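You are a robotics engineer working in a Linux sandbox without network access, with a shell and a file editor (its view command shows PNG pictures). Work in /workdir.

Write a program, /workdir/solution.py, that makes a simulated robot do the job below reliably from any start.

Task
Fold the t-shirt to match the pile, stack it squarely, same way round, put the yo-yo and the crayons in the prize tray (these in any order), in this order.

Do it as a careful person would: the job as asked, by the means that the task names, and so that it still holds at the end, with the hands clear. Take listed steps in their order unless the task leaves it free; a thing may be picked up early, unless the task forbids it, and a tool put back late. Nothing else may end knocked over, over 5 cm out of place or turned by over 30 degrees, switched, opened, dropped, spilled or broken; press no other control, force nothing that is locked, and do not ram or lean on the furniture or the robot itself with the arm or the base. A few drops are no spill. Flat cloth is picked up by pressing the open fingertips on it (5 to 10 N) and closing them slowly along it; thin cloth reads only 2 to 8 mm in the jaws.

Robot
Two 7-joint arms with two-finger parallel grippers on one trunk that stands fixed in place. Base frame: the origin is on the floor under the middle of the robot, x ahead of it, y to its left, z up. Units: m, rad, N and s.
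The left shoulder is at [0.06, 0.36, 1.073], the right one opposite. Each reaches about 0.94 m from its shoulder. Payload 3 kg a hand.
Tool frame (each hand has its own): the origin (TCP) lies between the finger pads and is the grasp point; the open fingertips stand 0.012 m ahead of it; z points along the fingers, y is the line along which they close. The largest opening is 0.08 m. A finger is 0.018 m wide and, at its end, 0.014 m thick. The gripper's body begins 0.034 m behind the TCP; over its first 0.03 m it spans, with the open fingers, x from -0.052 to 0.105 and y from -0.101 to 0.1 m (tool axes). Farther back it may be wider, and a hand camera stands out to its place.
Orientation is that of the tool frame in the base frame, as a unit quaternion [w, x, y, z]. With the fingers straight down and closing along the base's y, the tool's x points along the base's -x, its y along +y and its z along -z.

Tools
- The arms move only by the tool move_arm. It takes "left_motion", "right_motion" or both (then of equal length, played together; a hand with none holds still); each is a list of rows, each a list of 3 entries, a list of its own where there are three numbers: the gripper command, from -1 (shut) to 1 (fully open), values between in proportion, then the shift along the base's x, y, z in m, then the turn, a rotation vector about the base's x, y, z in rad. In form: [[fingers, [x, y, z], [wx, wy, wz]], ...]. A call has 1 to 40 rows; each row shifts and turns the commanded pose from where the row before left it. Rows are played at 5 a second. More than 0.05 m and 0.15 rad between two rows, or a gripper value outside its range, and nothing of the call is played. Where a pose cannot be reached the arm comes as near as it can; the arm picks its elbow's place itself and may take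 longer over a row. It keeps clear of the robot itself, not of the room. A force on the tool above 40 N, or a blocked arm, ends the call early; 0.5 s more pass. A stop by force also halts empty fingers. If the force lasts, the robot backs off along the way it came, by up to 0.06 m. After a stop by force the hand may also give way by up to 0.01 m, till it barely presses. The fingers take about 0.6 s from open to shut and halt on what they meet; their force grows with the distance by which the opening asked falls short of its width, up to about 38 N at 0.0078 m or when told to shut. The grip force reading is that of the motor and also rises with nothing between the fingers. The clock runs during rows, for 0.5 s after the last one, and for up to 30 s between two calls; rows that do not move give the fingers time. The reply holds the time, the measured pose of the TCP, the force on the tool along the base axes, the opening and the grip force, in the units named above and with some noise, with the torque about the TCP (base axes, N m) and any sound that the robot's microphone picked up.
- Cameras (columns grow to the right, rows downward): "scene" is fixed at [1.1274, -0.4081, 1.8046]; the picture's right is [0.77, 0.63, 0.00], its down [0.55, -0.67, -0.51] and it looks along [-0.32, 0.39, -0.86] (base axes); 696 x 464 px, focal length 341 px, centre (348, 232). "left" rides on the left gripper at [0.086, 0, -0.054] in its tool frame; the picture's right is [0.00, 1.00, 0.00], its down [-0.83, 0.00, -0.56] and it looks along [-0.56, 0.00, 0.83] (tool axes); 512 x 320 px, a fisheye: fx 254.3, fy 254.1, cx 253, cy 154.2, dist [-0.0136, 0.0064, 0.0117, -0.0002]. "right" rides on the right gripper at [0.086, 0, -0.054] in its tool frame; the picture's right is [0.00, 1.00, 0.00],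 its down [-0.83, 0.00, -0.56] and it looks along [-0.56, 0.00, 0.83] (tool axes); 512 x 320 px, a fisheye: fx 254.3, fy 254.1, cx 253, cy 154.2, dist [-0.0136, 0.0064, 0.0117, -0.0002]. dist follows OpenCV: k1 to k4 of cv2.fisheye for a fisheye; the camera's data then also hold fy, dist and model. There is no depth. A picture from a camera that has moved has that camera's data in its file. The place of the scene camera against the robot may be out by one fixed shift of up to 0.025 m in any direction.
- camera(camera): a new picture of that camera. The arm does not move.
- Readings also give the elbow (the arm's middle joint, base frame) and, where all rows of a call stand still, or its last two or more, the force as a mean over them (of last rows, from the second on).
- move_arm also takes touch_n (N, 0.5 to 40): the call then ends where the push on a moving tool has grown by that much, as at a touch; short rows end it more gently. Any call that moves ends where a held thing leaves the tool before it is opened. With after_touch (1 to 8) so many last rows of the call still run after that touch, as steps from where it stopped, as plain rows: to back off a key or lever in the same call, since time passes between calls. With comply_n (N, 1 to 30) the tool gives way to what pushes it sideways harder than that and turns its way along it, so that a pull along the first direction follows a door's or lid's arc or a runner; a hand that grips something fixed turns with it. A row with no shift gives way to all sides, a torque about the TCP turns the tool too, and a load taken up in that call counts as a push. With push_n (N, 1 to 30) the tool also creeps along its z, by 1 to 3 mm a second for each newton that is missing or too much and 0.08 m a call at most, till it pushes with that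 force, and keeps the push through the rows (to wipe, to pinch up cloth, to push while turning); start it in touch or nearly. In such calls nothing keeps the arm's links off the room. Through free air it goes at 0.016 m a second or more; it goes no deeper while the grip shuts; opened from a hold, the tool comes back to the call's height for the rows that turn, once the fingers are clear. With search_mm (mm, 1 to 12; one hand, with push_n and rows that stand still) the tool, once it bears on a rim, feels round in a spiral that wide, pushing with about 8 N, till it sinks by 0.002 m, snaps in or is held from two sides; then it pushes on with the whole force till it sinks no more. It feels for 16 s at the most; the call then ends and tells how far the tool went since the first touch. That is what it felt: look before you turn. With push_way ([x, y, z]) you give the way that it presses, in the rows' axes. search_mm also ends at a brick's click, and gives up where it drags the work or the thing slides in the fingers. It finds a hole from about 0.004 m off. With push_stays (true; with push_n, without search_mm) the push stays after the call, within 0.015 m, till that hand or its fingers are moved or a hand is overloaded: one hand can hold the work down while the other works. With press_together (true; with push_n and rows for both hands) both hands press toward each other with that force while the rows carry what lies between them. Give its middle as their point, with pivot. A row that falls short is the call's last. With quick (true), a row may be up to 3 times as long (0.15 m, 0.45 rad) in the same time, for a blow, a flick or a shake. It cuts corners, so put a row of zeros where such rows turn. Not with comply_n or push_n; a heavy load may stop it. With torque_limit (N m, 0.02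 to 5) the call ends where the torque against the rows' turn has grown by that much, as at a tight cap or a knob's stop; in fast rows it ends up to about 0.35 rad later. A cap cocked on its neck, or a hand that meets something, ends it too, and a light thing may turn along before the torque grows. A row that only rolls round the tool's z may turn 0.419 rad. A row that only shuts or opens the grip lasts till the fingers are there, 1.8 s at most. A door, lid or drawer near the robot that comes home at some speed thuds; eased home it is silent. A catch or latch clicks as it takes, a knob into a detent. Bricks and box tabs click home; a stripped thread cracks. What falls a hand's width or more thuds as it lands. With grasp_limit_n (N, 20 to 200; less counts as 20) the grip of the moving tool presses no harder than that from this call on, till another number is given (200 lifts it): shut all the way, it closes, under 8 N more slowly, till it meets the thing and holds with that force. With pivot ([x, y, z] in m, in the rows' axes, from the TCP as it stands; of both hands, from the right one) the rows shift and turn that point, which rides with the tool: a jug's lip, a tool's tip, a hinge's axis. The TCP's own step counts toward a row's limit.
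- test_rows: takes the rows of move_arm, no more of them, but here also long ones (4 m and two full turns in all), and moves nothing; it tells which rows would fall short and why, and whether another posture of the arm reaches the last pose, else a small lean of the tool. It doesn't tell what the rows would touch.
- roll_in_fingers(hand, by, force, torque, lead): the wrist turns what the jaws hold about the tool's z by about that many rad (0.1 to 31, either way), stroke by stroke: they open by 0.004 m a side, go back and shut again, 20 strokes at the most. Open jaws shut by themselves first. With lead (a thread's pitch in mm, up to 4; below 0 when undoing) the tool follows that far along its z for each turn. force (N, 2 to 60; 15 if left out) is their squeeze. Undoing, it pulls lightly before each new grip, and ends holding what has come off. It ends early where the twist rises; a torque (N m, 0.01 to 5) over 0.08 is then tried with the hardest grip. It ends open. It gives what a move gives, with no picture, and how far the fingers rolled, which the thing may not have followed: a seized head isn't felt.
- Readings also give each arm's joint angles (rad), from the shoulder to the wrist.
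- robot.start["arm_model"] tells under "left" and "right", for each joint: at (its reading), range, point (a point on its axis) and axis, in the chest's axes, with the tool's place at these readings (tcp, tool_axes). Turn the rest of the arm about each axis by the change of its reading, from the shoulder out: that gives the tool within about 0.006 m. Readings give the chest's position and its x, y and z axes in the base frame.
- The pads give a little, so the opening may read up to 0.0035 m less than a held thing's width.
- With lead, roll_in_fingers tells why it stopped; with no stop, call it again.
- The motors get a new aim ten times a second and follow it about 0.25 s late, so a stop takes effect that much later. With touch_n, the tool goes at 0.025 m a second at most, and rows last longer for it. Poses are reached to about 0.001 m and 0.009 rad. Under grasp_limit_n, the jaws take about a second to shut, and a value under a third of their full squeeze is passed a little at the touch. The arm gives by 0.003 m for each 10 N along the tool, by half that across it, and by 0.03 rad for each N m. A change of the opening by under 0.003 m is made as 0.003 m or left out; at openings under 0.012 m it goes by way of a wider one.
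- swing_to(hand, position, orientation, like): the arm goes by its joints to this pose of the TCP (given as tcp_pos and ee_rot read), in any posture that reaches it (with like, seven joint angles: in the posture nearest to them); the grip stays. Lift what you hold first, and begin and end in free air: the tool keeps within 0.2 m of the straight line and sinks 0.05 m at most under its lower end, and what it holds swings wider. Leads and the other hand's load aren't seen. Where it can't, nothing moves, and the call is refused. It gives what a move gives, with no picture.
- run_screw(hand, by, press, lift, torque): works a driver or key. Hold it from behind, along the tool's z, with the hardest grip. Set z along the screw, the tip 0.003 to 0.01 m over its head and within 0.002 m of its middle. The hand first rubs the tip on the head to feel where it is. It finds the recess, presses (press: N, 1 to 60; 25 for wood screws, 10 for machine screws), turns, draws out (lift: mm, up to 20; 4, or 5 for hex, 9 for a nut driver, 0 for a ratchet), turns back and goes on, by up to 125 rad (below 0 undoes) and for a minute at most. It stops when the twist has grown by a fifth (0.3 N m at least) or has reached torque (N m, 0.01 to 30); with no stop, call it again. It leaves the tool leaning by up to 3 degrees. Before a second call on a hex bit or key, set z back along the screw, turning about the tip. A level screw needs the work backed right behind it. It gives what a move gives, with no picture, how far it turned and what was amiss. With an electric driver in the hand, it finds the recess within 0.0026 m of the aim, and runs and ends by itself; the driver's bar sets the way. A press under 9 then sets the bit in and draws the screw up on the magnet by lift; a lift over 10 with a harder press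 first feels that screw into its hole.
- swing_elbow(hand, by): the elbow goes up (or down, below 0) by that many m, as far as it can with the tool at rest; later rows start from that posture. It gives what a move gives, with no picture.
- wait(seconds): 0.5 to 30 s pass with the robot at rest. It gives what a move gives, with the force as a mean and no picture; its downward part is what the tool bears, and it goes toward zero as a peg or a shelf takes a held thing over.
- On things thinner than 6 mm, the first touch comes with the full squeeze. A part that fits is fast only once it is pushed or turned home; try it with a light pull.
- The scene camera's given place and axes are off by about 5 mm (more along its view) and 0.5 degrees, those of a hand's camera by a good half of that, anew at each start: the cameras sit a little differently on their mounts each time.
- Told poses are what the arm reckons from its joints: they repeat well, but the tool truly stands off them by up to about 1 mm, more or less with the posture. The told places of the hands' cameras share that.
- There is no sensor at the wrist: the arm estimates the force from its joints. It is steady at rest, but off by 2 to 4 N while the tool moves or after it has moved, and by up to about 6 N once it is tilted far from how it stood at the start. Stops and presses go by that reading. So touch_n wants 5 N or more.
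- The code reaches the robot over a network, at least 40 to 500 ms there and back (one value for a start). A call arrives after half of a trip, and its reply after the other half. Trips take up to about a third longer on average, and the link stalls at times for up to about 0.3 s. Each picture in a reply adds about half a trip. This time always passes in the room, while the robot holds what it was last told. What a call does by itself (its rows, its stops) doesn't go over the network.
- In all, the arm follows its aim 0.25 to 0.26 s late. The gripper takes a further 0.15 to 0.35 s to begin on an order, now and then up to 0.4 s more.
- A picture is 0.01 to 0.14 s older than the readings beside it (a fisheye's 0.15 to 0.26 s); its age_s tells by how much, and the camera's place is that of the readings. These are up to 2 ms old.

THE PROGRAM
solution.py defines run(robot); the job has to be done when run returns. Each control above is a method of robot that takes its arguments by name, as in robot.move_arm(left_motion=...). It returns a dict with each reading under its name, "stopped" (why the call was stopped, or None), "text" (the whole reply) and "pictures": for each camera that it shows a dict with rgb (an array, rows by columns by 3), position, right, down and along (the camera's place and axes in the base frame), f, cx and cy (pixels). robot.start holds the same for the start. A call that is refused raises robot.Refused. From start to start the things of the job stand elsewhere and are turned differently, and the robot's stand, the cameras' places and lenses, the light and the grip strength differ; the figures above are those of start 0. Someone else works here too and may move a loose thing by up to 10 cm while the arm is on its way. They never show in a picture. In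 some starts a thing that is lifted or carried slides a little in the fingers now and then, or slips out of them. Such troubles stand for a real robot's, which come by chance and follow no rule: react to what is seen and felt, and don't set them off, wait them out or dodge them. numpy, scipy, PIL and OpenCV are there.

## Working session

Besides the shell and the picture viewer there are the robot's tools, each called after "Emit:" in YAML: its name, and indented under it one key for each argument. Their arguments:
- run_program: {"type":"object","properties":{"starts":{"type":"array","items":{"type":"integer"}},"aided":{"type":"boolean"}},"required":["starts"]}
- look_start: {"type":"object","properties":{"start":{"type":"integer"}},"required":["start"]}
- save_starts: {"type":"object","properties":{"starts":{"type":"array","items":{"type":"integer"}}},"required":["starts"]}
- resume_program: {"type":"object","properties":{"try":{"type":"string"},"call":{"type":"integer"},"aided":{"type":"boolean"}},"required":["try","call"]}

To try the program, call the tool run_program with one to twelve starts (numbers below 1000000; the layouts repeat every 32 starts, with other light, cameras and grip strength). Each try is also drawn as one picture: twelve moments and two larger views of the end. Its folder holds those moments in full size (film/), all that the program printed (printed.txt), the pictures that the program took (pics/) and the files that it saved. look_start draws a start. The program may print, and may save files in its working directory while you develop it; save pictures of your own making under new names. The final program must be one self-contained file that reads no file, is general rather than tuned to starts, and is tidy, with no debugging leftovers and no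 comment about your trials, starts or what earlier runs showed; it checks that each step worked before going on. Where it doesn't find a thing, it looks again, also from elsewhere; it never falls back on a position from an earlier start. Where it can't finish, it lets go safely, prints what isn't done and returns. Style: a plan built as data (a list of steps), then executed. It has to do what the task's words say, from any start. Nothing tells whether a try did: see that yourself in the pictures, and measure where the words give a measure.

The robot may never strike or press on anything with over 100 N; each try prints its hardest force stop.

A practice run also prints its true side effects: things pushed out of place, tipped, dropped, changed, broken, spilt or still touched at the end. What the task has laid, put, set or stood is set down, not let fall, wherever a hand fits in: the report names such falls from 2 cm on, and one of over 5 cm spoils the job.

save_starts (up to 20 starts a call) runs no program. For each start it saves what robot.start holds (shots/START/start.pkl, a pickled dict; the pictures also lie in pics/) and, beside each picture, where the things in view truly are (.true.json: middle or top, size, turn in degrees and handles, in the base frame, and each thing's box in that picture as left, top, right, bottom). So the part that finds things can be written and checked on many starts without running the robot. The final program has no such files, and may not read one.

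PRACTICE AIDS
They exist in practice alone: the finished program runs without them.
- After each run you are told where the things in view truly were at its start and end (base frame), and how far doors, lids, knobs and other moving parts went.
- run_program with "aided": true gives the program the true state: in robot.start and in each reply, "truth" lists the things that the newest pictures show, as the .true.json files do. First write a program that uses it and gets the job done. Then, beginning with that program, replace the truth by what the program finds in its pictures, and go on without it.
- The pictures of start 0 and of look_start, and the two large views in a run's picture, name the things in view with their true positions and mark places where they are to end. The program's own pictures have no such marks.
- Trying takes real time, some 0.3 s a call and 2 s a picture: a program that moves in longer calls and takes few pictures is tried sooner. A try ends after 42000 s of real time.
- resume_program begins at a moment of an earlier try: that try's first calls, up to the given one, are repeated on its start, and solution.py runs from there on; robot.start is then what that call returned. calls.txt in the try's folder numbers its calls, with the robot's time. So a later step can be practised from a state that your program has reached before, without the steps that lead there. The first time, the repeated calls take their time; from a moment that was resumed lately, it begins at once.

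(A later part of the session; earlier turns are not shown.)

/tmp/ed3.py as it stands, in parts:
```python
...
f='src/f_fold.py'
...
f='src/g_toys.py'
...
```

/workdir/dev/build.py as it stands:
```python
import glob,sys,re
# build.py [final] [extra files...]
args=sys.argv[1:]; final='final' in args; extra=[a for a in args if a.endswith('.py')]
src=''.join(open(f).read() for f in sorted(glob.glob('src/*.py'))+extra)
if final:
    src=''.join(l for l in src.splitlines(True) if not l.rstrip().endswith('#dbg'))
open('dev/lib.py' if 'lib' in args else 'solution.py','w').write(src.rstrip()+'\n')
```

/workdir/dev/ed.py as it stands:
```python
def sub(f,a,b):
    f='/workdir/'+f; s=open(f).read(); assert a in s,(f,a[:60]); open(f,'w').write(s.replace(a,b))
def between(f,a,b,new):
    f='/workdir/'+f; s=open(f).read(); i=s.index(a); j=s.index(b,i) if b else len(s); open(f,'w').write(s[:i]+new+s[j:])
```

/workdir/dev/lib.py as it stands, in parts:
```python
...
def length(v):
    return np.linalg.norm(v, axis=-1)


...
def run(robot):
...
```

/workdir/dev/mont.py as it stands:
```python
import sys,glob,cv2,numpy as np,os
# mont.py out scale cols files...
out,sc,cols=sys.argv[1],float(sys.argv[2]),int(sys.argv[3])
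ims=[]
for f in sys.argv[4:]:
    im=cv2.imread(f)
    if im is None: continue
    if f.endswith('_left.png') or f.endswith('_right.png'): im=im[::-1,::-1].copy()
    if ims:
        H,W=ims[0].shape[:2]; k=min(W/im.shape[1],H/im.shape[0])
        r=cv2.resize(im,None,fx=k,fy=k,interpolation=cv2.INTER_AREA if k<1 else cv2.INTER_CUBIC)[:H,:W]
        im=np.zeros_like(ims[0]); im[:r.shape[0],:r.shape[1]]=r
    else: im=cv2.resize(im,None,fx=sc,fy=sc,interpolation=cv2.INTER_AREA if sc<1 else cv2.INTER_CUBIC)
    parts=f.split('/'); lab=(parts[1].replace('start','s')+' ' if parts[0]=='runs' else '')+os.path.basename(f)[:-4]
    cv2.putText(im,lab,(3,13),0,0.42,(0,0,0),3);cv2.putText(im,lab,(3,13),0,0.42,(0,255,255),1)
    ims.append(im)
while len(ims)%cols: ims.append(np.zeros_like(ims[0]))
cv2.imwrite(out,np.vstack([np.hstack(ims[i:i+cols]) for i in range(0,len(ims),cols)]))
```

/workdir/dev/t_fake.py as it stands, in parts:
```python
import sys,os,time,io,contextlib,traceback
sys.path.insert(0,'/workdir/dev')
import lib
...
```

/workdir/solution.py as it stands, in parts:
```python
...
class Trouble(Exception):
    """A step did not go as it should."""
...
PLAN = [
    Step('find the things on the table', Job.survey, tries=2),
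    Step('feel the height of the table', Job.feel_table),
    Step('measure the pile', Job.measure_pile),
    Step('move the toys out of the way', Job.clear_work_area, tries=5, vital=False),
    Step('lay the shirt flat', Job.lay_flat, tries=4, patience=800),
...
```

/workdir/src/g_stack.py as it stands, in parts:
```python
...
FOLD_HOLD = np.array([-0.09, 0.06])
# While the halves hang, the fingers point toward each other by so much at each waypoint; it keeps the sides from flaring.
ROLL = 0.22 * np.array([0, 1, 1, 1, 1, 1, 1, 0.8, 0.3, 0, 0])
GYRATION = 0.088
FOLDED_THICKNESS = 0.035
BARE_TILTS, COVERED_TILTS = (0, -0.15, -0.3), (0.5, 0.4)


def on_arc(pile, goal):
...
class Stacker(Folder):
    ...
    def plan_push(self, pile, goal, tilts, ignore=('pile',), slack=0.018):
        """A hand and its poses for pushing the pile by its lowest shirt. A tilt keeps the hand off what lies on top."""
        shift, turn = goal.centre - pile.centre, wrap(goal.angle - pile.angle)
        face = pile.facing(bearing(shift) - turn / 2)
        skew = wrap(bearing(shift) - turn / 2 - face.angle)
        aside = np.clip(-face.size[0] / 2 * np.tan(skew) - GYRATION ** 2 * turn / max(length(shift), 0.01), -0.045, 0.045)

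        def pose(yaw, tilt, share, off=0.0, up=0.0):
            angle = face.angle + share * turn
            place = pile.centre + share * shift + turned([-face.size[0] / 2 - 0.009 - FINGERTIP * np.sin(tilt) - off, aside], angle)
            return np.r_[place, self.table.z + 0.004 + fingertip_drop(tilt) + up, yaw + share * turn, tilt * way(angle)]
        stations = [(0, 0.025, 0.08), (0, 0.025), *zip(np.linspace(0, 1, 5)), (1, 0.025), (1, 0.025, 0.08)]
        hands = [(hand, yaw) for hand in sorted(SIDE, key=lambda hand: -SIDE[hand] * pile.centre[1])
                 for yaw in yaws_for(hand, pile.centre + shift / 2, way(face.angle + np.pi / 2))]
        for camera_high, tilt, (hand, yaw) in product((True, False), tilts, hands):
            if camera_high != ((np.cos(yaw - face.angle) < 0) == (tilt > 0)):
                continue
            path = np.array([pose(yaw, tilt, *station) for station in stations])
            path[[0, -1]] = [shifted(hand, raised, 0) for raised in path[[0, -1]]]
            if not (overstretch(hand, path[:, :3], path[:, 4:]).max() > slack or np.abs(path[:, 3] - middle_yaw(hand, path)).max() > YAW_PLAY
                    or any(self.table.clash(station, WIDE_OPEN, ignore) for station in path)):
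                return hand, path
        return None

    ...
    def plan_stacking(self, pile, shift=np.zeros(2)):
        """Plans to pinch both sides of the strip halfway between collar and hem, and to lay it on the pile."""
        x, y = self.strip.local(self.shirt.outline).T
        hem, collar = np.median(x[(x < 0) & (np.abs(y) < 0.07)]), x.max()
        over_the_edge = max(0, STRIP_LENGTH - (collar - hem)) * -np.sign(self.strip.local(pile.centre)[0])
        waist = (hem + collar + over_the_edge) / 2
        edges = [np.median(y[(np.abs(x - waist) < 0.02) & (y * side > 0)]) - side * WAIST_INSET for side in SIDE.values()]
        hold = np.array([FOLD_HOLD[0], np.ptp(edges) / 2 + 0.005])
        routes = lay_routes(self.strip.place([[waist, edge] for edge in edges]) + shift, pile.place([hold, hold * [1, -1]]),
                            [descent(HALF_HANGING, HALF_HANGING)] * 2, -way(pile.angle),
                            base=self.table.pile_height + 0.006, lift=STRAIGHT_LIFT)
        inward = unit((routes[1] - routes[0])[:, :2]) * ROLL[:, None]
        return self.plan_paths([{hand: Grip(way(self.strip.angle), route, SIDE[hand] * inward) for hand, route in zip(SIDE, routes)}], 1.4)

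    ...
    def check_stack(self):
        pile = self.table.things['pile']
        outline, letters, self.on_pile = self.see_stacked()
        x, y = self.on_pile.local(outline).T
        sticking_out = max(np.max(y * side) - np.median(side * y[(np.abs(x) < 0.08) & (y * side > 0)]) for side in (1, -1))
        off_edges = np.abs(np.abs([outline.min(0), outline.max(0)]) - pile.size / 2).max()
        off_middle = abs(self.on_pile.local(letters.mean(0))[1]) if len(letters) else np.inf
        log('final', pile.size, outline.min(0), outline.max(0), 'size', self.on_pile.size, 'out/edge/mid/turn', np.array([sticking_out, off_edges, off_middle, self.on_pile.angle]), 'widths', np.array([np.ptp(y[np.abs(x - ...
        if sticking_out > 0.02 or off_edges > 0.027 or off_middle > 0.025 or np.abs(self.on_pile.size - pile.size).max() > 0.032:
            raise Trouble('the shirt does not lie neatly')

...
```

View /workdir/tmp/m.png

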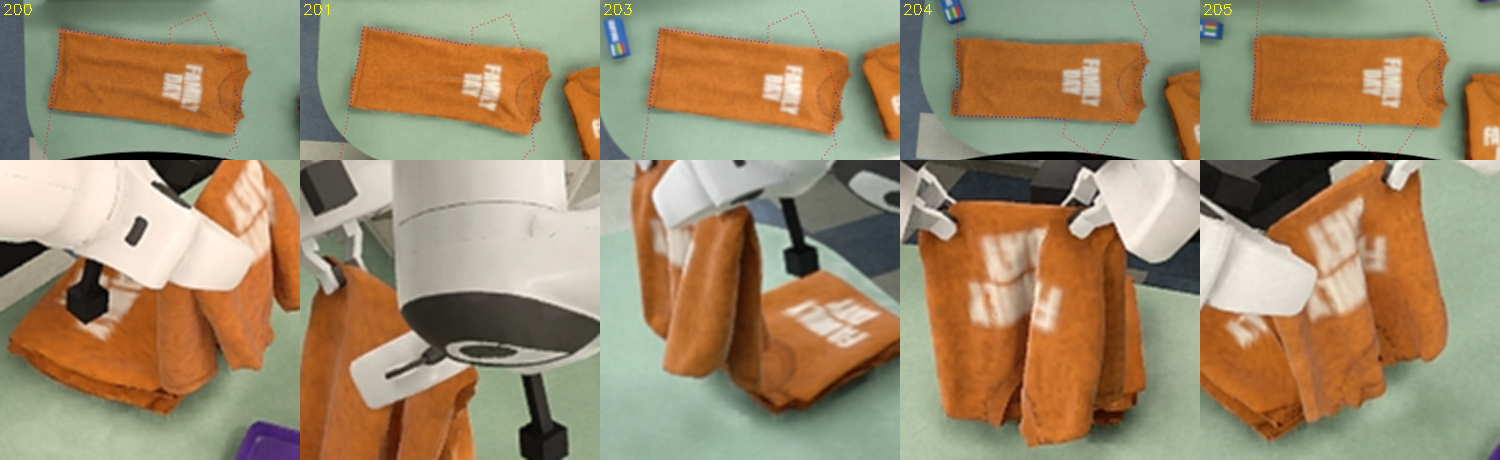

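```bash
cd /workdir && cat > tmp/e1.py <<'EOF'
import sys; sys.path.insert(0,'/workdir/dev')
from ed import *
sub('src/g_stack.py',"""# While the halves hang, the fingers point toward each other by so much at each waypoint; it keeps the sides from flaring.
ROLL = 0.22 * np.array""","""# While the halves hang, the fingers point toward each other (a share of it per waypoint); it keeps the sides from flaring.
ROLL = np.array""")
sub('src/g_stack.py',"* ROLL[:, None]\n","* ROLL[:, None] * np.interp(self.strip.size[1] - pile.size[1], (-0.007, 0.01), (0.14, 0.24))\n")
sub('src/g_stack.py',"np.abs(self.on_pile.size - pile.size).max() > 0.032","np.abs(self.on_pile.size - pile.size - ROUNDING).max() > 0.026")
sub('src/g_stack.py',"FOLDED_THICKNESS = 0.035\n","FOLDED_THICKNESS = 0.035\n# The pile looks so much smaller than it is, since its edges are rounded.\nROUNDING = 0.01\n")
sub('src/g_stack.py',"""        aside = np.clip(-face.size[0] / 2 * np.tan(skew) - GYRATION ** 2 * turn / max(length(shift), 0.01), -0.045, 0.045)

        def pose(yaw, tilt, share""","""        balanced = -face.size[0] / 2 * np.tan(skew) - GYRATION ** 2 * turn / max(length(shift), 0.01)

        def pose(aside, yaw, tilt, share""")
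sub('src/g_stack.py',"for camera_high, tilt, (hand, yaw) in product((True, False), tilts, hands):","asides = np.clip(balanced + np.array([0, 0.025, -0.025]), -0.045, 0.045)\n        for aside, camera_high, tilt, (hand, yaw) in product(asides, (True, False), tilts, hands):")
sub('src/g_stack.py',"pose(yaw, tilt, *station)","pose(aside, yaw, tilt, *station)")
EOF
python3 tmp/e1.py && python3 dev/build.py lib && OMP_NUM_THREADS=1 timeout 570 python3 dev/t_fake.py 316 40 2 16 2>&1 | cut -c1-260; grep "berth\|^push" tmp/f_start316/log.txt | cut -c1-200
```

```text
316 31s sim370 cl17 yr17 diag flat side strip turned cr21 yr21 toys2 off[0.015 0.003] All done.
40 27s sim420 cr17 yr17 diag flat side strip one!edge turned cr17 cr29 yr21 toys2 off[0.016 0.005] All done.
2 27s sim386 cr17 yr17 diag flat side strip one turned cr21 yr21 toys2 off[0.015 0.005] All done.
16 27s sim395 cr17 yr17 diag flat!leaf side strip one turned cr21 yr21 toys2 off[0.014 0.005] All done.
berth Box(centre=array([ 0.42 , -0.178]), size=array([0.252, 0.222]), angle=np.float64(-0.3740164740195997))
berth Box(centre=array([ 0.42 , -0.178]), size=array([0.252, 0.222]), angle=np.float64(-0.3740164740195997)) [0. 0.] [np.float64(0.33), np.float64(0.36), np.float64(0.42), np.float64(0.43), np.float64
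push right [ 0.348 -0.502  0.763  1.197  0.     0.   ] [ 0.408 -0.302  0.763  1.197  0.     0.   ]
push right [ 0.467 -0.067  0.765  1.195 -0.183 -0.465] [ 0.392 -0.256  0.765  1.246 -0.16  -0.474]
```

```bash
cd /workdir && cat > dev/force.py <<'EOF'


START = int(os.getcwd().split('start')[-1]) if 'start' in os.getcwd() else -1


def fail_once(step):
    action, left = step.action, [1]

    def wrapped(job):
        action(job)
        if left:
            left.pop()
            raise Trouble('forced')
    step.action = wrapped


if START in (212, 214, 216, 220, 223):
    fail_once(PLAN[9])
if START in (217,):
    fail_once(PLAN[6])
EOF
python3 dev/build.py dev/force.py && python3 -c "
import solution; print(solution.PLAN[9].aim, solution.PLAN[6].aim)"
```

```text
see that it lies neatly see that they are even
```

Emit:
run_program:
  starts: [215,219,202,316,360,336,212,214,216,220,223,217]

```text
start 215: the program ran to its end; ended at 657 s after 255 calls; force stops 0; side effects: none; picture: runs/032_start215/film.png
truly, at the start (base frame, m): orange t-shirt middle [0.647, 0.638, 0.764], its own corners (two of the hem, then the upper outer ends) [[0.681, 0.589, 0.743], [0.629, 0.605, 0.739], [0.677, 0.654, 0.739], [0.504, 0.606, 0.744]], the middle of its top edge [0.601, 0.669, 0.739], 20% lying open; yo-yo middle [0.873, 0.525, 0.753], turned -123.0 degrees; tray top [0.852, 0.031, 0.741], turned -92.0 degrees; crayons middle [0.828, 0.738, 0.747], turned -12.0 degrees; folded orange t-shirt middle [0.63, -0.076, 0.769], turned -86.0 degrees; folded orange t-shirt middle [0.631, -0.082, 0.748], turned -88.0 degrees; prize tray middle [0.852, 0.031, 0.752], turned -92.0 degrees
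truly, at the end (base frame, m): orange t-shirt middle [0.61, -0.083, 0.793], its own corners (two of the hem, then the upper outer ends) [[0.719, -0.029, 0.788], [0.69, -0.108, 0.781], [0.669, -0.129, 0.8], [0.668, -0.056, 0.801]], the middle of its top edge [0.738, -0.076, 0.781], 30% lying open; yo-yo middle [0.833, -0.013, 0.757], turned -67.0 degrees; tray top [0.852, 0.027, 0.741], turned -91.0 degrees; crayons middle [0.856, 0.06, 0.751], turned 179.0 degrees
Trouble: no hand gets at the crayons
Trouble: no hand gets at the crayons
Trouble: no hand gets at the crayons
Trouble: no hand gets at the crayons
Trouble: no hand gets at the crayons
Trouble: no hand gets at the crayons
Trouble: no hand gets at the crayons
Trouble: no hand gets at the crayons
Trouble: a move ended early (stopped in row 23 (left hand): the held thing left the tool; the commanded pose is now the measured one)
Trouble: a move ended early (stopped in row 19 (left hand): the held thing left the tool; the commanded pose is now the measured one)
Trouble: the crayons is not in the tray
All done.

start 219: the program ran to its end; ended at 607 s after 249 calls; force stops 0; side effects: none; picture: runs/032_start219/film.png
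truly, at the start (base frame, m): orange t-shirt middle [0.424, 0.026, 0.773], its own corners (two of the hem, then the upper outer ends) [[0.457, -0.024, 0.753], [0.406, -0.007, 0.749], [0.455, 0.041, 0.748], [0.281, -0.003, 0.754]], the middle of its top edge [0.379, 0.058, 0.749], 20% lying open; yo-yo middle [0.656, -0.032, 0.763], turned 6.0 degrees; tray top [0.794, -0.706, 0.751], turned -63.0 degrees; crayons middle [0.664, 0.124, 0.757], turned -76.0 degrees; folded orange t-shirt middle [0.506, -0.613, 0.778], turned -83.0 degrees; pizza box leaflet middle [0.819, 0.024, 0.88], turned -83.0 degrees; folded orange t-shirt middle [0.505, -0.622, 0.757], turned -86.0 degrees
truly, at the end (base frame, m): orange t-shirt middle [0.491, -0.611, 0.803], its own corners (two of the hem, then the upper outer ends) [[0.58, -0.575, 0.805], [0.613, -0.635, 0.794], [0.541, -0.606, 0.803], [0.536, -0.566, 0.805]], the middle of its top edge [0.609, -0.61, 0.792], 27% lying open; yo-yo middle [0.813, -0.734, 0.767], turned 136.0 degrees; tray top [0.794, -0.706, 0.751], turned -63.0 degrees; crayons middle [0.664, 0.124, 0.757], turned -76.0 degrees
Trouble: a move ended early (stopped in row 14 (right hand): the held thing left the tool; the commanded pose is now the measured one)
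Trouble: no hand gets at the crayons
Trouble: no hand gets at the crayons
Trouble: no hand gets at the crayons
Trouble: no hand gets at the crayons
Trouble: no hand gets at the crayons
Trouble: no hand gets at the crayons
Trouble: no hand gets at the crayons
Trouble: no hand gets at the crayons
Trouble: a move ended early (stopped in row 4 (right hand): the held thing left the tool; the commanded pose is now the measured one)
Trouble: the crayons is not in the tray
Trouble: no hand gets at the crayons
Trouble: no hand gets at the crayons
Trouble: no hand gets at the crayons
Trouble: no hand gets at the crayons
Trouble: no hand gets at the crayons
Trouble: no hand gets at the crayons
Trouble: no hand gets at the crayons
Trouble: no hand gets at the crayons
Trouble: the crayons is not in the tray
Not done: put the crayons in the tray; see that both toys lie in the tray

start 202: the program ran to its end; ended at 761 s after 286 calls; force stops 0; side effects: none; picture: runs/032_start202/film.png
truly, at the start (base frame, m): orange t-shirt middle [0.705, 0.323, 0.76], its own corners (two of the hem, then the upper outer ends) [[0.724, 0.267, 0.739], [0.679, 0.296, 0.735], [0.739, 0.331, 0.734], [0.559, 0.331, 0.74]], the middle of its top edge [0.669, 0.366, 0.735], 21% lying open; yo-yo middle [0.947, 0.205, 0.749], turned -78.0 degrees; tray top [0.957, -0.441, 0.737], turned -101.0 degrees; crayons middle [0.937, 0.343, 0.743], turned -109.0 degrees; folded orange t-shirt middle [0.72, -0.421, 0.764], turned -88.0 degrees; folded orange t-shirt middle [0.718, -0.429, 0.743], turned -91.0 degrees
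truly, at the end (base frame, m): orange t-shirt middle [0.706, -0.417, 0.79], its own corners (two of the hem, then the upper outer ends) [[0.813, -0.406, 0.78], [0.803, -0.447, 0.778], [0.739, -0.414, 0.782], [0.766, -0.41, 0.796]], the middle of its top edge [0.826, -0.436, 0.795], 26% lying open; yo-yo middle [0.928, -0.478, 0.753], turned 111.0 degrees; tray top [0.954, -0.447, 0.737], turned -100.0 degrees; crayons middle [0.961, -0.407, 0.747], turned -20.0 degrees
Trouble: a move ended early (stopped in row 6 (right hand): the held thing left the tool; the commanded pose is now the measured one)
Trouble: a move ended early (stopped in row 28 (right hand): the held thing left the tool; the commanded pose is now the measured one)
Trouble: a move ended early (stopped in row 14 (left hand): the held thing left the tool; the commanded pose is now the measured one)
Trouble: a move ended early (stopped in row 7 (left hand): the held thing left the tool; the commanded pose is now the measured one)
Trouble: a move ended early (stopped in row 9 (right hand): the held thing left the tool; the commanded pose is now the measured one)
All done.

start 316: the program ran to its end; ended at 460 s after 171 calls; force stops 0; side effects: none; picture: runs/032_start316/film.png
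truly, at the start (base frame, m): orange t-shirt middle [0.52, 0.25, 0.774], its own corners (two of the hem, then the upper outer ends) [[0.541, 0.194, 0.753], [0.495, 0.222, 0.749], [0.554, 0.258, 0.749], [0.374, 0.254, 0.754]], the middle of its top edge [0.483, 0.291, 0.749], 21% lying open; yo-yo middle [0.619, 0.107, 0.763], turned -94.0 degrees; tray top [0.675, -0.424, 0.751], turned -113.0 degrees; crayons middle [0.661, 0.342, 0.757], turned -55.0 degrees; pizza box leaflet middle [0.847, 0.156, 0.88], turned -92.0 degrees
truly, at the end (base frame, m): orange t-shirt middle [0.4, -0.48, 0.801], its own corners (two of the hem, then the upper outer ends) [[0.533, -0.416, 0.798], [0.498, -0.536, 0.804], [0.445, -0.504, 0.797], [0.443, -0.461, 0.794]], the middle of its top edge [0.52, -0.497, 0.79], 30% lying open; yo-yo middle [0.689, -0.391, 0.767], turned -85.0 degrees; tray top [0.675, -0.424, 0.751], turned -113.0 degrees; crayons middle [0.664, -0.454, 0.761], turned -46.0 degrees
All done.

start 360: the program ran to its end; ended at 597 s after 222 calls; force stops 0; side effects: none; picture: runs/032_start360/film.png
truly, at the start (base frame, m): orange t-shirt middle [0.5, -0.196, 0.769], its own corners (two of the hem, then the upper outer ends) [[0.535, -0.245, 0.749], [0.484, -0.229, 0.745], [0.531, -0.179, 0.744], [0.358, -0.23, 0.75]], the middle of its top edge [0.454, -0.166, 0.745], 20% lying open; yo-yo middle [0.715, -0.259, 0.759], turned 98.0 degrees; tray top [0.756, -0.786, 0.747], turned -65.0 degrees; crayons middle [0.671, -0.15, 0.753], turned -95.0 degrees; pizza box leaflet middle [0.868, -0.187, 0.876], turned -88.0 degrees
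truly, at the end (base frame, m): orange t-shirt middle [0.485, -0.893, 0.799], its own corners (two of the hem, then the upper outer ends) [[0.563, -0.84, 0.81], [0.59, -0.935, 0.792], [0.528, -0.88, 0.791], [0.547, -0.849, 0.796]], the middle of its top edge [0.603, -0.9, 0.786], 27% lying open; yo-yo middle [0.736, -0.74, 0.763], turned -13.0 degrees; tray top [0.756, -0.786, 0.747], turned -65.0 degrees; crayons middle [0.767, -0.816, 0.757], turned -29.0 degrees
Trouble: the yo-yo is not in the jaws
Trouble: something is in the way of the crayons
Trouble: a move ended early (stopped in row 5 (right hand): the held thing left the tool; the commanded pose is now the measured one)
Trouble: a move ended early (stopped in row 9 (right hand): the held thing left the tool; the commanded pose is now the measured one)
All done.

start 336: the program ran to its end; ended at 488 s after 186 calls; force stops 0; side effects: none; picture: runs/032_start336/film.png
truly, at the start (base frame, m): orange t-shirt middle [0.412, -0.084, 0.768], its own corners (two of the hem, then the upper outer ends) [[0.439, -0.137, 0.747], [0.391, -0.114, 0.743], [0.444, -0.071, 0.743], [0.267, -0.097, 0.748]], the middle of its top edge [0.37, -0.047, 0.743], 20% lying open; yo-yo middle [0.624, -0.147, 0.757], turned 154.0 degrees; tray top [0.705, -0.683, 0.745], turned -62.0 degrees; crayons middle [0.529, 0.087, 0.751], turned -93.0 degrees
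truly, at the end (base frame, m): orange t-shirt middle [0.471, -0.792, 0.796], its own corners (two of the hem, then the upper outer ends) [[0.585, -0.754, 0.787], [0.574, -0.804, 0.795], [0.516, -0.798, 0.798], [0.537, -0.786, 0.793]], the middle of its top edge [0.585, -0.803, 0.791], 27% lying open; yo-yo middle [0.688, -0.649, 0.761], turned -34.0 degrees; tray top [0.705, -0.683, 0.745], turned -62.0 degrees; crayons middle [0.727, -0.714, 0.755], turned -128.0 degrees
Trouble: the yo-yo is not between the fingers
All done.

start 212: the program ran to its end; ended at 678 s after 268 calls; force stops 0; side effects: none; picture: runs/032_start212/film.png
truly, at the start (base frame, m): orange t-shirt middle [0.563, 0.263, 0.766], its own corners (two of the hem, then the upper outer ends) [[0.577, 0.205, 0.745], [0.535, 0.239, 0.741], [0.598, 0.268, 0.74], [0.419, 0.285, 0.746]], the middle of its top edge [0.532, 0.309, 0.741], 21% lying open; yo-yo middle [0.741, 0.219, 0.755], turned 97.0 degrees; tray top [0.919, -0.325, 0.743], turned -80.0 degrees; crayons middle [0.803, 0.388, 0.749], turned -56.0 degrees; folded orange t-shirt middle [0.575, -0.386, 0.77], turned -94.0 degrees; folded orange t-shirt middle [0.572, -0.398, 0.75], turned -96.0 degrees; prize tray middle [0.919, -0.325, 0.754], turned -80.0 degrees
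truly, at the end (base frame, m): orange t-shirt middle [0.581, -0.381, 0.796], its own corners (two of the hem, then the upper outer ends) [[0.693, -0.37, 0.784], [0.699, -0.434, 0.783], [0.627, -0.366, 0.806], [0.624, -0.391, 0.808]], the middle of its top edge [0.691, -0.398, 0.789], 25% lying open; yo-yo middle [0.894, -0.288, 0.759], turned 161.0 degrees; tray top [0.917, -0.323, 0.743], turned -80.0 degrees; crayons middle [0.922, -0.356, 0.753], turned -175.0 degrees
Trouble: forced
Trouble: a move ended early (stopped in row 8 (right hand): the held thing left the tool; the commanded pose is now the measured one)
All done.

start 214: the program ran to its end; ended at 694 s after 262 calls; force stops 0; side effects: none; picture: runs/032_start214/film.png
truly, at the start (base frame, m): orange t-shirt middle [0.448, 0.119, 0.76], its own corners (two of the hem, then the upper outer ends) [[0.488, 0.074, 0.74], [0.435, 0.084, 0.736], [0.477, 0.139, 0.736], [0.31, 0.07, 0.741]], the middle of its top edge [0.399, 0.144, 0.736], 20% lying open; yo-yo middle [0.605, 0.04, 0.75], turned -77.0 degrees; tray top [0.66, -0.607, 0.738], turned -82.0 degrees; crayons middle [0.678, 0.257, 0.744], turned 108.0 degrees; pizza box leaflet middle [0.844, 0.112, 0.867], turned -91.0 degrees
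truly, at the end (base frame, m): orange t-shirt middle [0.394, -0.518, 0.789], its own corners (two of the hem, then the upper outer ends) [[0.478, -0.462, 0.777], [0.492, -0.553, 0.794], [0.43, -0.53, 0.793], [0.452, -0.546, 0.8]], the middle of its top edge [0.53, -0.527, 0.777], 30% lying open; yo-yo middle [0.664, -0.636, 0.754], turned -59.0 degrees; tray top [0.66, -0.607, 0.738], turned -82.0 degrees; crayons middle [0.654, -0.569, 0.748], turned 169.0 degrees
Trouble: forced
All done.

start 216: the program ran to its end; ended at 767 s after 291 calls; force stops 0; side effects: fd tee on the floor; picture: runs/032_start216/film.png
truly, at the start (base frame, m): orange t-shirt middle [0.59, 0.145, 0.772], its own corners (two of the hem, then the upper outer ends) [[0.616, 0.091, 0.751], [0.568, 0.115, 0.747], [0.623, 0.156, 0.747], [0.444, 0.137, 0.753]], the middle of its top edge [0.55, 0.184, 0.747], 20% lying open; yo-yo middle [0.79, 0.054, 0.762], turned -92.0 degrees; tray top [0.914, -0.55, 0.75], turned -100.0 degrees; crayons middle [0.727, 0.266, 0.756], turned -52.0 degrees; folded orange t-shirt middle [0.633, -0.536, 0.777], turned -90.0 degrees; folded orange t-shirt middle [0.631, -0.547, 0.756], turned -93.0 degrees
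truly, at the end (base frame, m): orange t-shirt middle [0.38, 0.017, 0.023], its own corners (two of the hem, then the upper outer ends) [[0.389, -0.171, 0.033], [0.307, 0.013, 0.036], [0.308, 0.161, 0.007], [0.335, -0.127, 0.014]], the middle of its top edge [0.478, 0.077, 0.009], 31% lying open; yo-yo middle [0.743, -0.738, 0.762], turned -91.0 degrees; tray top [0.914, -0.55, 0.75], turned -100.0 degrees; crayons middle [0.819, 0.244, 0.756], turned -10.0 degrees
Trouble: forced
Trouble: the sides are not folded evenly
Trouble: the shirt does not lie flat
Trouble: no corner of the shirt is within reach
Trouble: no corner of the shirt is within reach
Trouble: no corner of the shirt is within reach
Not done: lay the shirt flat; fold its sides under; see that they are even; slide the pile to where both hands reach it; fold the shirt in half onto the pile; see that it lies neatly; put the crayons in the tray; put the yo-yo in the tray; see that both toys lie in the tray

start 220: the program ran to its end; ended at 649 s after 220 calls; force stops 0; side effects: none; picture: runs/032_start220/film.png
truly, at the start (base frame, m): orange t-shirt middle [0.524, 0.35, 0.76], its own corners (two of the hem, then the upper outer ends) [[0.545, 0.294, 0.739], [0.499, 0.322, 0.735], [0.558, 0.358, 0.735], [0.378, 0.354, 0.741]], the middle of its top edge [0.487, 0.391, 0.735], 21% lying open; yo-yo middle [0.623, 0.207, 0.75], turned -94.0 degrees; tray top [0.679, -0.324, 0.738], turned -113.0 degrees; crayons middle [0.665, 0.442, 0.744], turned -55.0 degrees; folded orange t-shirt middle [0.416, -0.386, 0.765], turned -93.0 degrees
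truly, at the end (base frame, m): orange t-shirt middle [0.415, -0.39, 0.789], its own corners (two of the hem, then the upper outer ends) [[0.532, -0.363, 0.783], [0.532, -0.457, 0.787], [0.446, -0.379, 0.787], [0.463, -0.38, 0.783]], the middle of its top edge [0.532, -0.399, 0.801], 26% lying open; yo-yo middle [0.671, -0.348, 0.754], turned -61.0 degrees; tray top [0.679, -0.324, 0.738], turned -113.0 degrees; crayons middle [0.694, -0.296, 0.748], turned -4.0 degrees
Trouble: forced
All done.

start 223: the program ran to its end; ended at 568 s after 233 calls; force stops 0; side effects: none; picture: runs/032_start223/film.png
truly, at the start (base frame, m): orange t-shirt middle [0.447, 0.111, 0.765], its own corners (two of the hem, then the upper outer ends) [[0.493, 0.073, 0.744], [0.439, 0.075, 0.741], [0.473, 0.135, 0.74], [0.318, 0.043, 0.746]], the middle of its top edge [0.395, 0.129, 0.741], 20% lying open; yo-yo middle [0.626, 0.037, 0.755], turned -60.0 degrees; tray top [0.818, -0.515, 0.743], turned -101.0 degrees; crayons middle [0.639, 0.143, 0.749], turned 111.0 degrees; prize tray middle [0.818, -0.515, 0.754], turned -101.0 degrees; pizza box leaflet middle [0.828, 0.103, 0.872], turned -84.0 degrees; folded orange t-shirt middle [0.494, -0.618, 0.77], turned -79.0 degrees; folded orange t-shirt middle [0.497, -0.622, 0.749], turned -82.0 degrees
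truly, at the end (base frame, m): orange t-shirt middle [0.498, -0.62, 0.793], its own corners (two of the hem, then the upper outer ends) [[0.614, -0.521, 0.794], [0.603, -0.626, 0.793], [0.542, -0.615, 0.789], [0.545, -0.592, 0.785]], the middle of its top edge [0.611, -0.619, 0.784], 29% lying open; yo-yo middle [0.811, -0.555, 0.759], turned -56.0 degrees; tray top [0.818, -0.515, 0.743], turned -101.0 degrees; crayons middle [0.83, -0.492, 0.753], turned 162.0 degrees
Trouble: forced
All done.

start 217: the program ran to its end; ended at 924 s after 358 calls; force stops 0; side effects: none; picture: runs/032_start217/film.png
truly, at the start (base frame, m): orange t-shirt middle [0.476, 0.149, 0.761], its own corners (two of the hem, then the upper outer ends) [[0.5, 0.095, 0.74], [0.453, 0.12, 0.736], [0.509, 0.16, 0.735], [0.33, 0.144, 0.741]], the middle of its top edge [0.436, 0.188, 0.736], 20% lying open; yo-yo middle [0.717, 0.103, 0.75], turned -106.0 degrees; tray top [0.806, -0.494, 0.738], turned -89.0 degrees; crayons middle [0.694, 0.315, 0.744], turned -134.0 degrees; pizza box leaflet middle [0.89, 0.153, 0.867], turned -88.0 degrees; folded orange t-shirt middle [0.518, -0.459, 0.765], turned -96.0 degrees; folded orange t-shirt middle [0.515, -0.474, 0.745], turned -99.0 degrees
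truly, at the end (base frame, m): orange t-shirt middle [0.516, 0.037, 0.742], its own corners (two of the hem, then the upper outer ends) [[0.711, 0.205, 0.739], [0.529, 0.313, 0.736], [0.414, -0.015, 0.735], [0.665, -0.135, 0.748]], the middle of its top edge [0.399, -0.146, 0.741], 77% lying open; yo-yo middle [0.76, -0.339, 0.75], turned -42.0 degrees; tray top [0.806, -0.494, 0.738], turned -89.0 degrees; crayons middle [0.701, 0.34, 0.744], turned -157.0 degrees
Trouble: forced
Trouble: the sides are not folded evenly
Trouble: the shirt does not lie flat
Trouble: the shirt does not lie flat
Trouble: the shirt does not lie flat
Not done: lay the shirt flat; fold its sides under; see that they are even; slide the pile to where both hands reach it; fold the shirt in half onto the pile; see that it lies neatly; put the crayons in the tray; put the yo-yo in the tray; see that both toys lie in the tray
```

```bash
cd /workdir && python3 dev/build.py; for s in 215 219 202 316 360 336 212 214 216 220 223; do grep -h "^final.*out" runs/032_start$s/log.txt | sed "s/.*size/$s/"; done; python3 dev/fin.py 032; grep -h "draw_nearer " runs/032_start{215,219,202}/log.txt | grep -v " t=" | uniq | cut -c1-150 | sed -n '1,2p;9,12p;$p'
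```

```text
215 [0.248 0.231] out/edge/mid/turn [0.007 0.017 0.014 0.078] widths [0.208 0.219 0.228]
219 [0.241 0.21 ] out/edge/mid/turn [ 0.009  0.012  0.006 -0.024] widths [0.183 0.197 0.209]
202 [0.241 0.221] out/edge/mid/turn [ 0.005  0.011  0.004 -0.02 ] widths [0.204 0.214 0.219]
316 [0.238 0.225] out/edge/mid/turn [ 0.007  0.012  0.004 -0.006] widths [0.2   0.214 0.225]
360 [0.238 0.199] out/edge/mid/turn [ 0.004  0.01   0.005 -0.025] widths [0.187 0.192 0.198]
336 [0.236 0.213] out/edge/mid/turn [0.005 0.013 0.011 0.07 ] widths [0.193 0.204 0.212]
212 [0.236 0.209] out/edge/mid/turn [0.006 0.013 0.012 0.043] widths [0.187 0.202 0.206]
212 [0.233 0.198] out/edge/mid/turn [0.006 0.013 0.004 0.02 ] widths [0.169 0.187 0.198]
214 [0.246 0.227] out/edge/mid/turn [ 0.008  0.012  0.001 -0.034] widths [0.201 0.217 0.227]
214 [0.252 0.229] out/edge/mid/turn [0.004 0.016 0.008 0.007] widths [0.212 0.225 0.226]
216 [0.252 0.228] out/edge/mid/turn [ 0.005  0.011  0.    -0.047] widths [0.205 0.222 0.228]
220 [0.242 0.214] out/edge/mid/turn [0.003 0.008 0.005 0.014] widths [0.195 0.208 0.213]
220 [0.241 0.208] out/edge/mid/turn [ 0.006  0.011  0.007 -0.022] widths [0.188 0.199 0.206]
223 [0.239 0.212] out/edge/mid/turn [0.005 0.009 0.009 0.029] widths [0.197 0.206 0.212]
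223 [0.238 0.223] out/edge/mid/turn [0.006 0.011 0.012 0.019] widths [0.199 0.215 0.221]
draw_nearer crayons left [ 0.831  0.737  0.772 -2.687  0.629  0.308] [-0.099 -0.048  0.   ]
draw_nearer crayons left [ 0.831  0.737  0.772 -2.686  0.629  0.308] [-0.099 -0.048  0.   ]
draw_nearer crayons left [ 0.664  0.121  0.781 -3.519  0.651 -0.258] [-0.102  0.041  0.   ]
draw_nearer crayons left [ 0.665  0.122  0.781 -3.517  0.651 -0.257] [-0.102  0.04   0.   ]
draw_nearer crayons left [ 0.664  0.122  0.781 -3.518  0.651 -0.257] [-0.102  0.04   0.   ]
draw_nearer crayons left [ 0.664  0.121  0.781 -3.519  0.651 -0.258] [-0.102  0.041  0.   ]
draw_nearer crayons left [ 0.924  0.361  0.767 -3.157  0.7   -0.011] [-0.11   0.002  0.   ]
```

View /workdir/tmp/m.png

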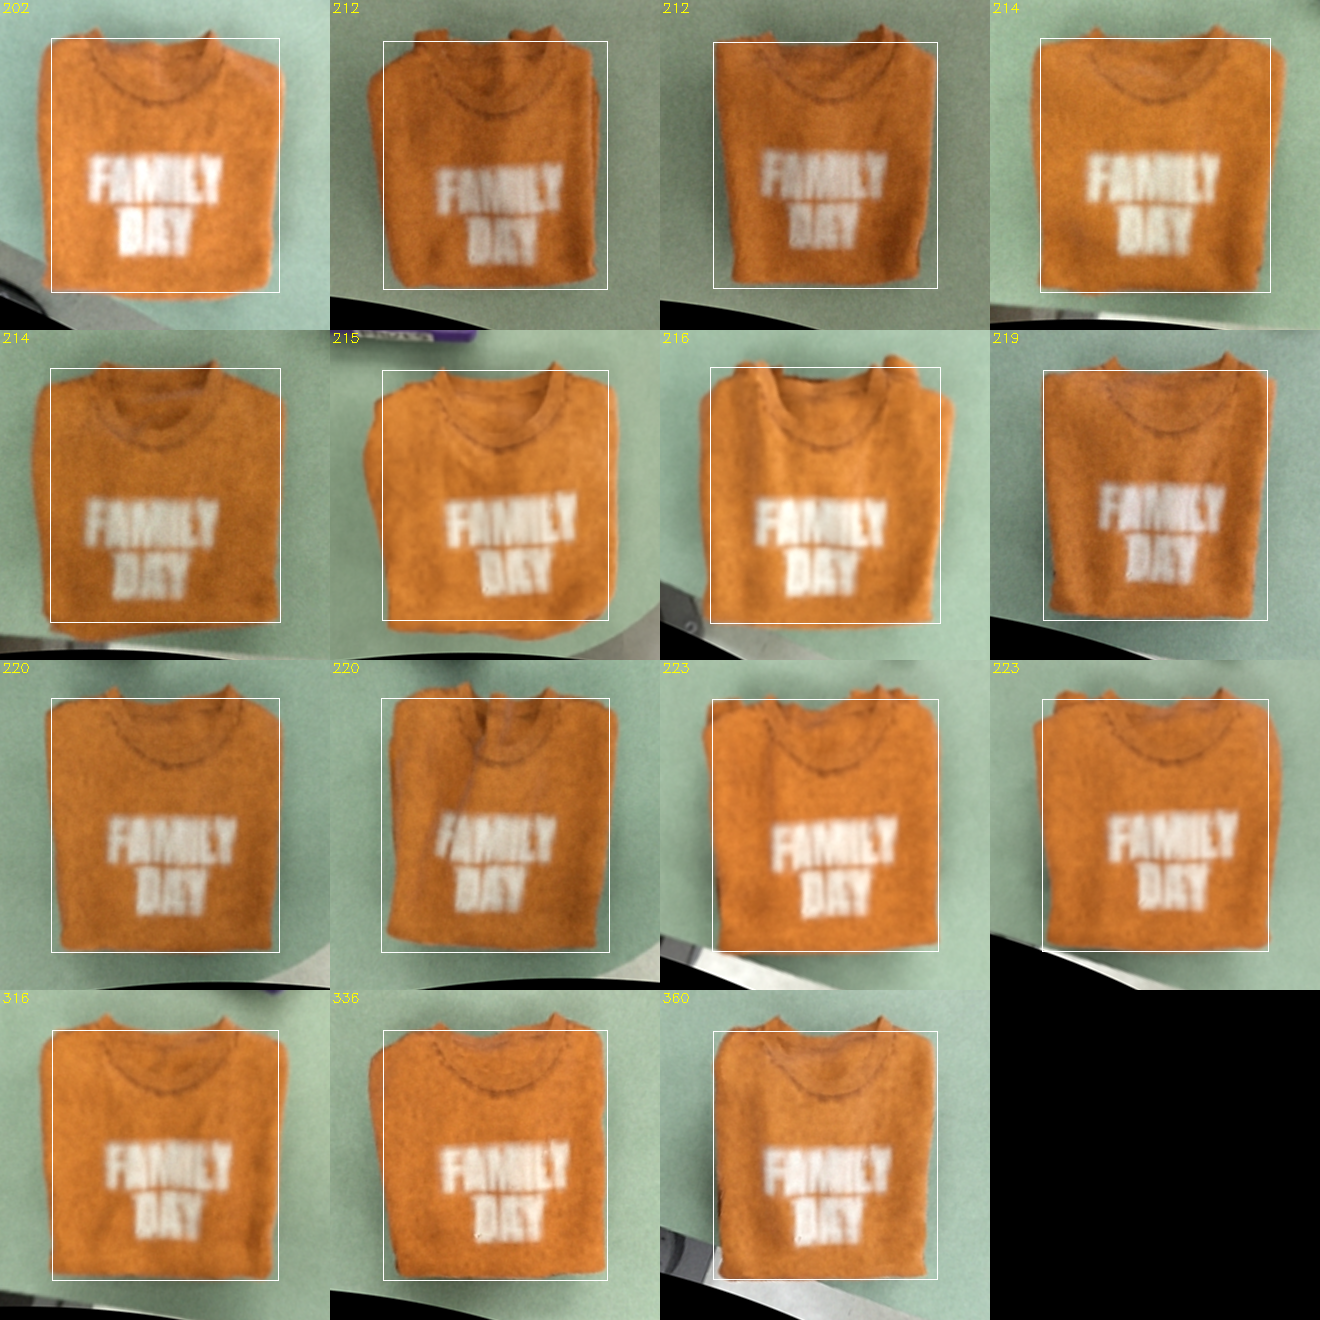

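```bash
cd /workdir && for s in 216 217; do sed -n '/trouble forced/,$p' runs/032_start$s/log.txt | grep "^STEP\|^DO\|flat?\|^draw_out\|^trouble\| p[0-9][0-9][0-9]_\|excess\|^spread" | sed 's/np.float64//g; s/ *[0-9]* \(p[0-9]*\)_.*/\1/; s/\(\.[0-9][0-9]\)[0-9]*/\1/g; s/STEP \(.\{9\}\).*/[\1]/' | tr '\n' ' ' | cut -c1-2100; echo; echo; done; python3 - <<'EOF'
import subprocess,glob,cv2
fs=[f for f in sorted(glob.glob('runs/032_start217/o*.png')) if cv2.imread(f).shape[1]==300 and int(f[-7:-4])>=22]
print(len(fs)); subprocess.run(['python3','dev/mont.py','tmp/m.png','0.85','7']+fs[:35])
EOF
```

```text
trouble forced p029 p030 [lay the s] p031    flat? True 0.16 1.0 1.0 [(0.0), (0.0)] [fold its ] p033 p034    excess -0.04 [see that ] p036 p037 trouble the sides are not folded evenly [lay the s] p038    flat? True 0.05 0.51 0.51 [(0.0), (0.12)] draw_out right [0.59 0.25 ] 0.01 [ 0.80 -0.24 ] 5.36 p040 spread 0.48 0.07 [0.76 0.09] 0.35 p042    flat? True 0.01 0.97 0.04 [(0.75), (0.0)] draw_out left [0.68 0.32] 0.02 [ 0.44 -0.21 ] 4.31 p044 p045    flat? False 0.11 0.20 0.0 [(0.0), (0.04)] draw_out right [0.50 0.17 ] 0.01 [ 0.80 -0.24 ] 5.36 p047 spread 0.44 0.07 [0.76 0.09] 0.35 p049    flat? False -0.17 0.0 0.65 [(0.70), (0.65)] draw_out left [0.69 0.33] 0.02 [ 0.44 -0.21 ] 4.31 p051 trouble the shirt does not lie flat [lay the s] p052    flat? False 0.02 0.0 1.0 [(0.0), (0.90)] draw_out right [0.52  0.15] 0.01 [ 0.80 -0.24 ] 5.36 p054 spread 0.44 0.08 [0.76 0.09] 0.35 p056    flat? False -0.15 0.0 0.90 [(0.19), (0.0)] draw_out left [0.69 0.33 ] 0.02 [ 0.44 -0.21 ] 4.31 p058 p059 p060 p061    flat? False -0.63 1.0 0.0 [(0.0), (0.0)] draw_out right [ 1.14 -0.40] 0.02 [ 0.82 -0.24] 5.36 draw_out right [ 1.13 -0.09] 0.02 [ 0.82 -0.24] 5.36 draw_out right [ 1.13 -0.13] 0.02 [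 0.82 -0.24] 5.36 trouble no corner of the shirt is within reach [lay the s] p062    flat? False -0.64 1.0 0.0 [(0.0), (0.0)] draw_out right [ 1.14 -0.40] 0.02 [ 0.82 -0.24] 5.36 draw_out right [ 1.14  -0.34] 0.02 [ 0.82 -0.24] 5.36 draw_out right [ 1.13  -0.15] 0.02 [ 0.82 -0.24] 5.36 draw_out right [ 1.15 -0.44] 0.02 [ 0.82 -0.24] 5.36 draw_out right [ 1.14 -0.1  ] 0.02 [ 0.82 -0.24] 5.36 trouble no corner of the shirt is within reach [lay the s] p063    flat? False -0.64 1.0 0.0 [(0.0), (0.0)] draw_out right [ 1.14 -0.40] 0.02 [ 0.82 -0.24] 5.36 draw_out right [ 1.13 -0.13] 0.02 [ 0.82 -0.24] 5.36 draw_out right [ 1.14 -0.09] 0.02 [ 0.82 -0.24] 5.36 draw_out right [ 1.16 -0.44] 0.02 [ 0.82 -0.24] 5.36 trouble no corner of the shirt is within reach [fold its ] [see that ] [slide the] [fold the ] [see that ] [slide the] p064 [put the c] [put the y] [see that ] [take the ] 


trouble forced [lay the s] DO plan_flat p026    flat? True 0.12 0.88 1.0 [(0.0), (1.0)] [fold its ] p028    excess -0.07 [see that ] p030 trouble the sides are not folded evenly [lay the s] DO plan_flat p032    flat? True 0.19 1.0 0.67 [(0.36), (0.0)] draw_out right [0.49 0.33] 0.00 [ 0.59 -0.28] 5.04 p034 spread 0.47 0.00 [ 0.65 -0.01] -0.26 p036    flat? True 0.05 0.0 0.16 [(0.0), (1.0)] draw_out left [0.71 0.20] 0.00 [ 0.52 -0.27] 4.74 p038 spread 0.44 0.00 [ 0.68 -0.01] -0.11 p040    flat? True 0.01 1.0 0.02 [(0.0), (0.92)] draw_out left [0.71 0.22] 0.00 [ 0.52 -0.27] 4.74 p042 spread 0.43 0.00 [ 0.68 -0.01] -0.11 p044    flat? True -0.01 0.0 0.97 [(0.0), (0.0)] draw_out left [0.72 0.22] 0.00 [ 0.52 -0.27] 4.74 p046 spread 0.45 0.00 [ 0.68 -0.01] -0.11 trouble the shirt does not lie flat [lay the s] p048    flat? False -0.03 1.0 0.0 [(0.0), (0.17)] draw_out left [0.72 0.21] 0.00 [ 0.52 -0.27] 4.74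 p050 p051    flat? False 0.18 0.0 1.0 [(0.02), (0.78)] draw_out right [0.44 0.12] 0.00 [ 0.59 -0.28] 5.04 p053 p054    flat? False 0.09 0.0 0.90 [(0.31), (0.95)] draw_out right [0.36 0.06] 0.00 [ 0.59 -0.28] 5.04 p056 spread 0.45 0.00 [ 0.68 -0.01] -0.11 p058    flat? False -0.02 1.0 0.0 [(0.26), (0.0)] draw_out left [0.71 0.22] 0.00 [ 0.52 -0.27] 4.74 p060 spread 0.44 0.00 [ 0.68 -0.01] -0.11 trouble the shirt does not lie flat [lay the s] p062    flat? False 0.04 1.0 0.06 [(0.0), (0.19)] spread 0.45 0.00 [ 0.68 -0.01] -0.11 DO plan_diagonal p064    flat? False -0.04 0.0 1.0 [(0.14), (1.0)] DO plan_flat p066    flat? False 0.11 0.30 1.0 [(0.0), (0.70)] DO plan_flat p068    flat? True 0.12 1.0 1.0 [(0.0), (0.0)] DO plan_flat trouble the shirt does not lie flat [fold its ] [see that ] [slide the] [fold the ] [see that ] [slide the] [put the c] [put the y] [see that ] [take the ] 


25
```

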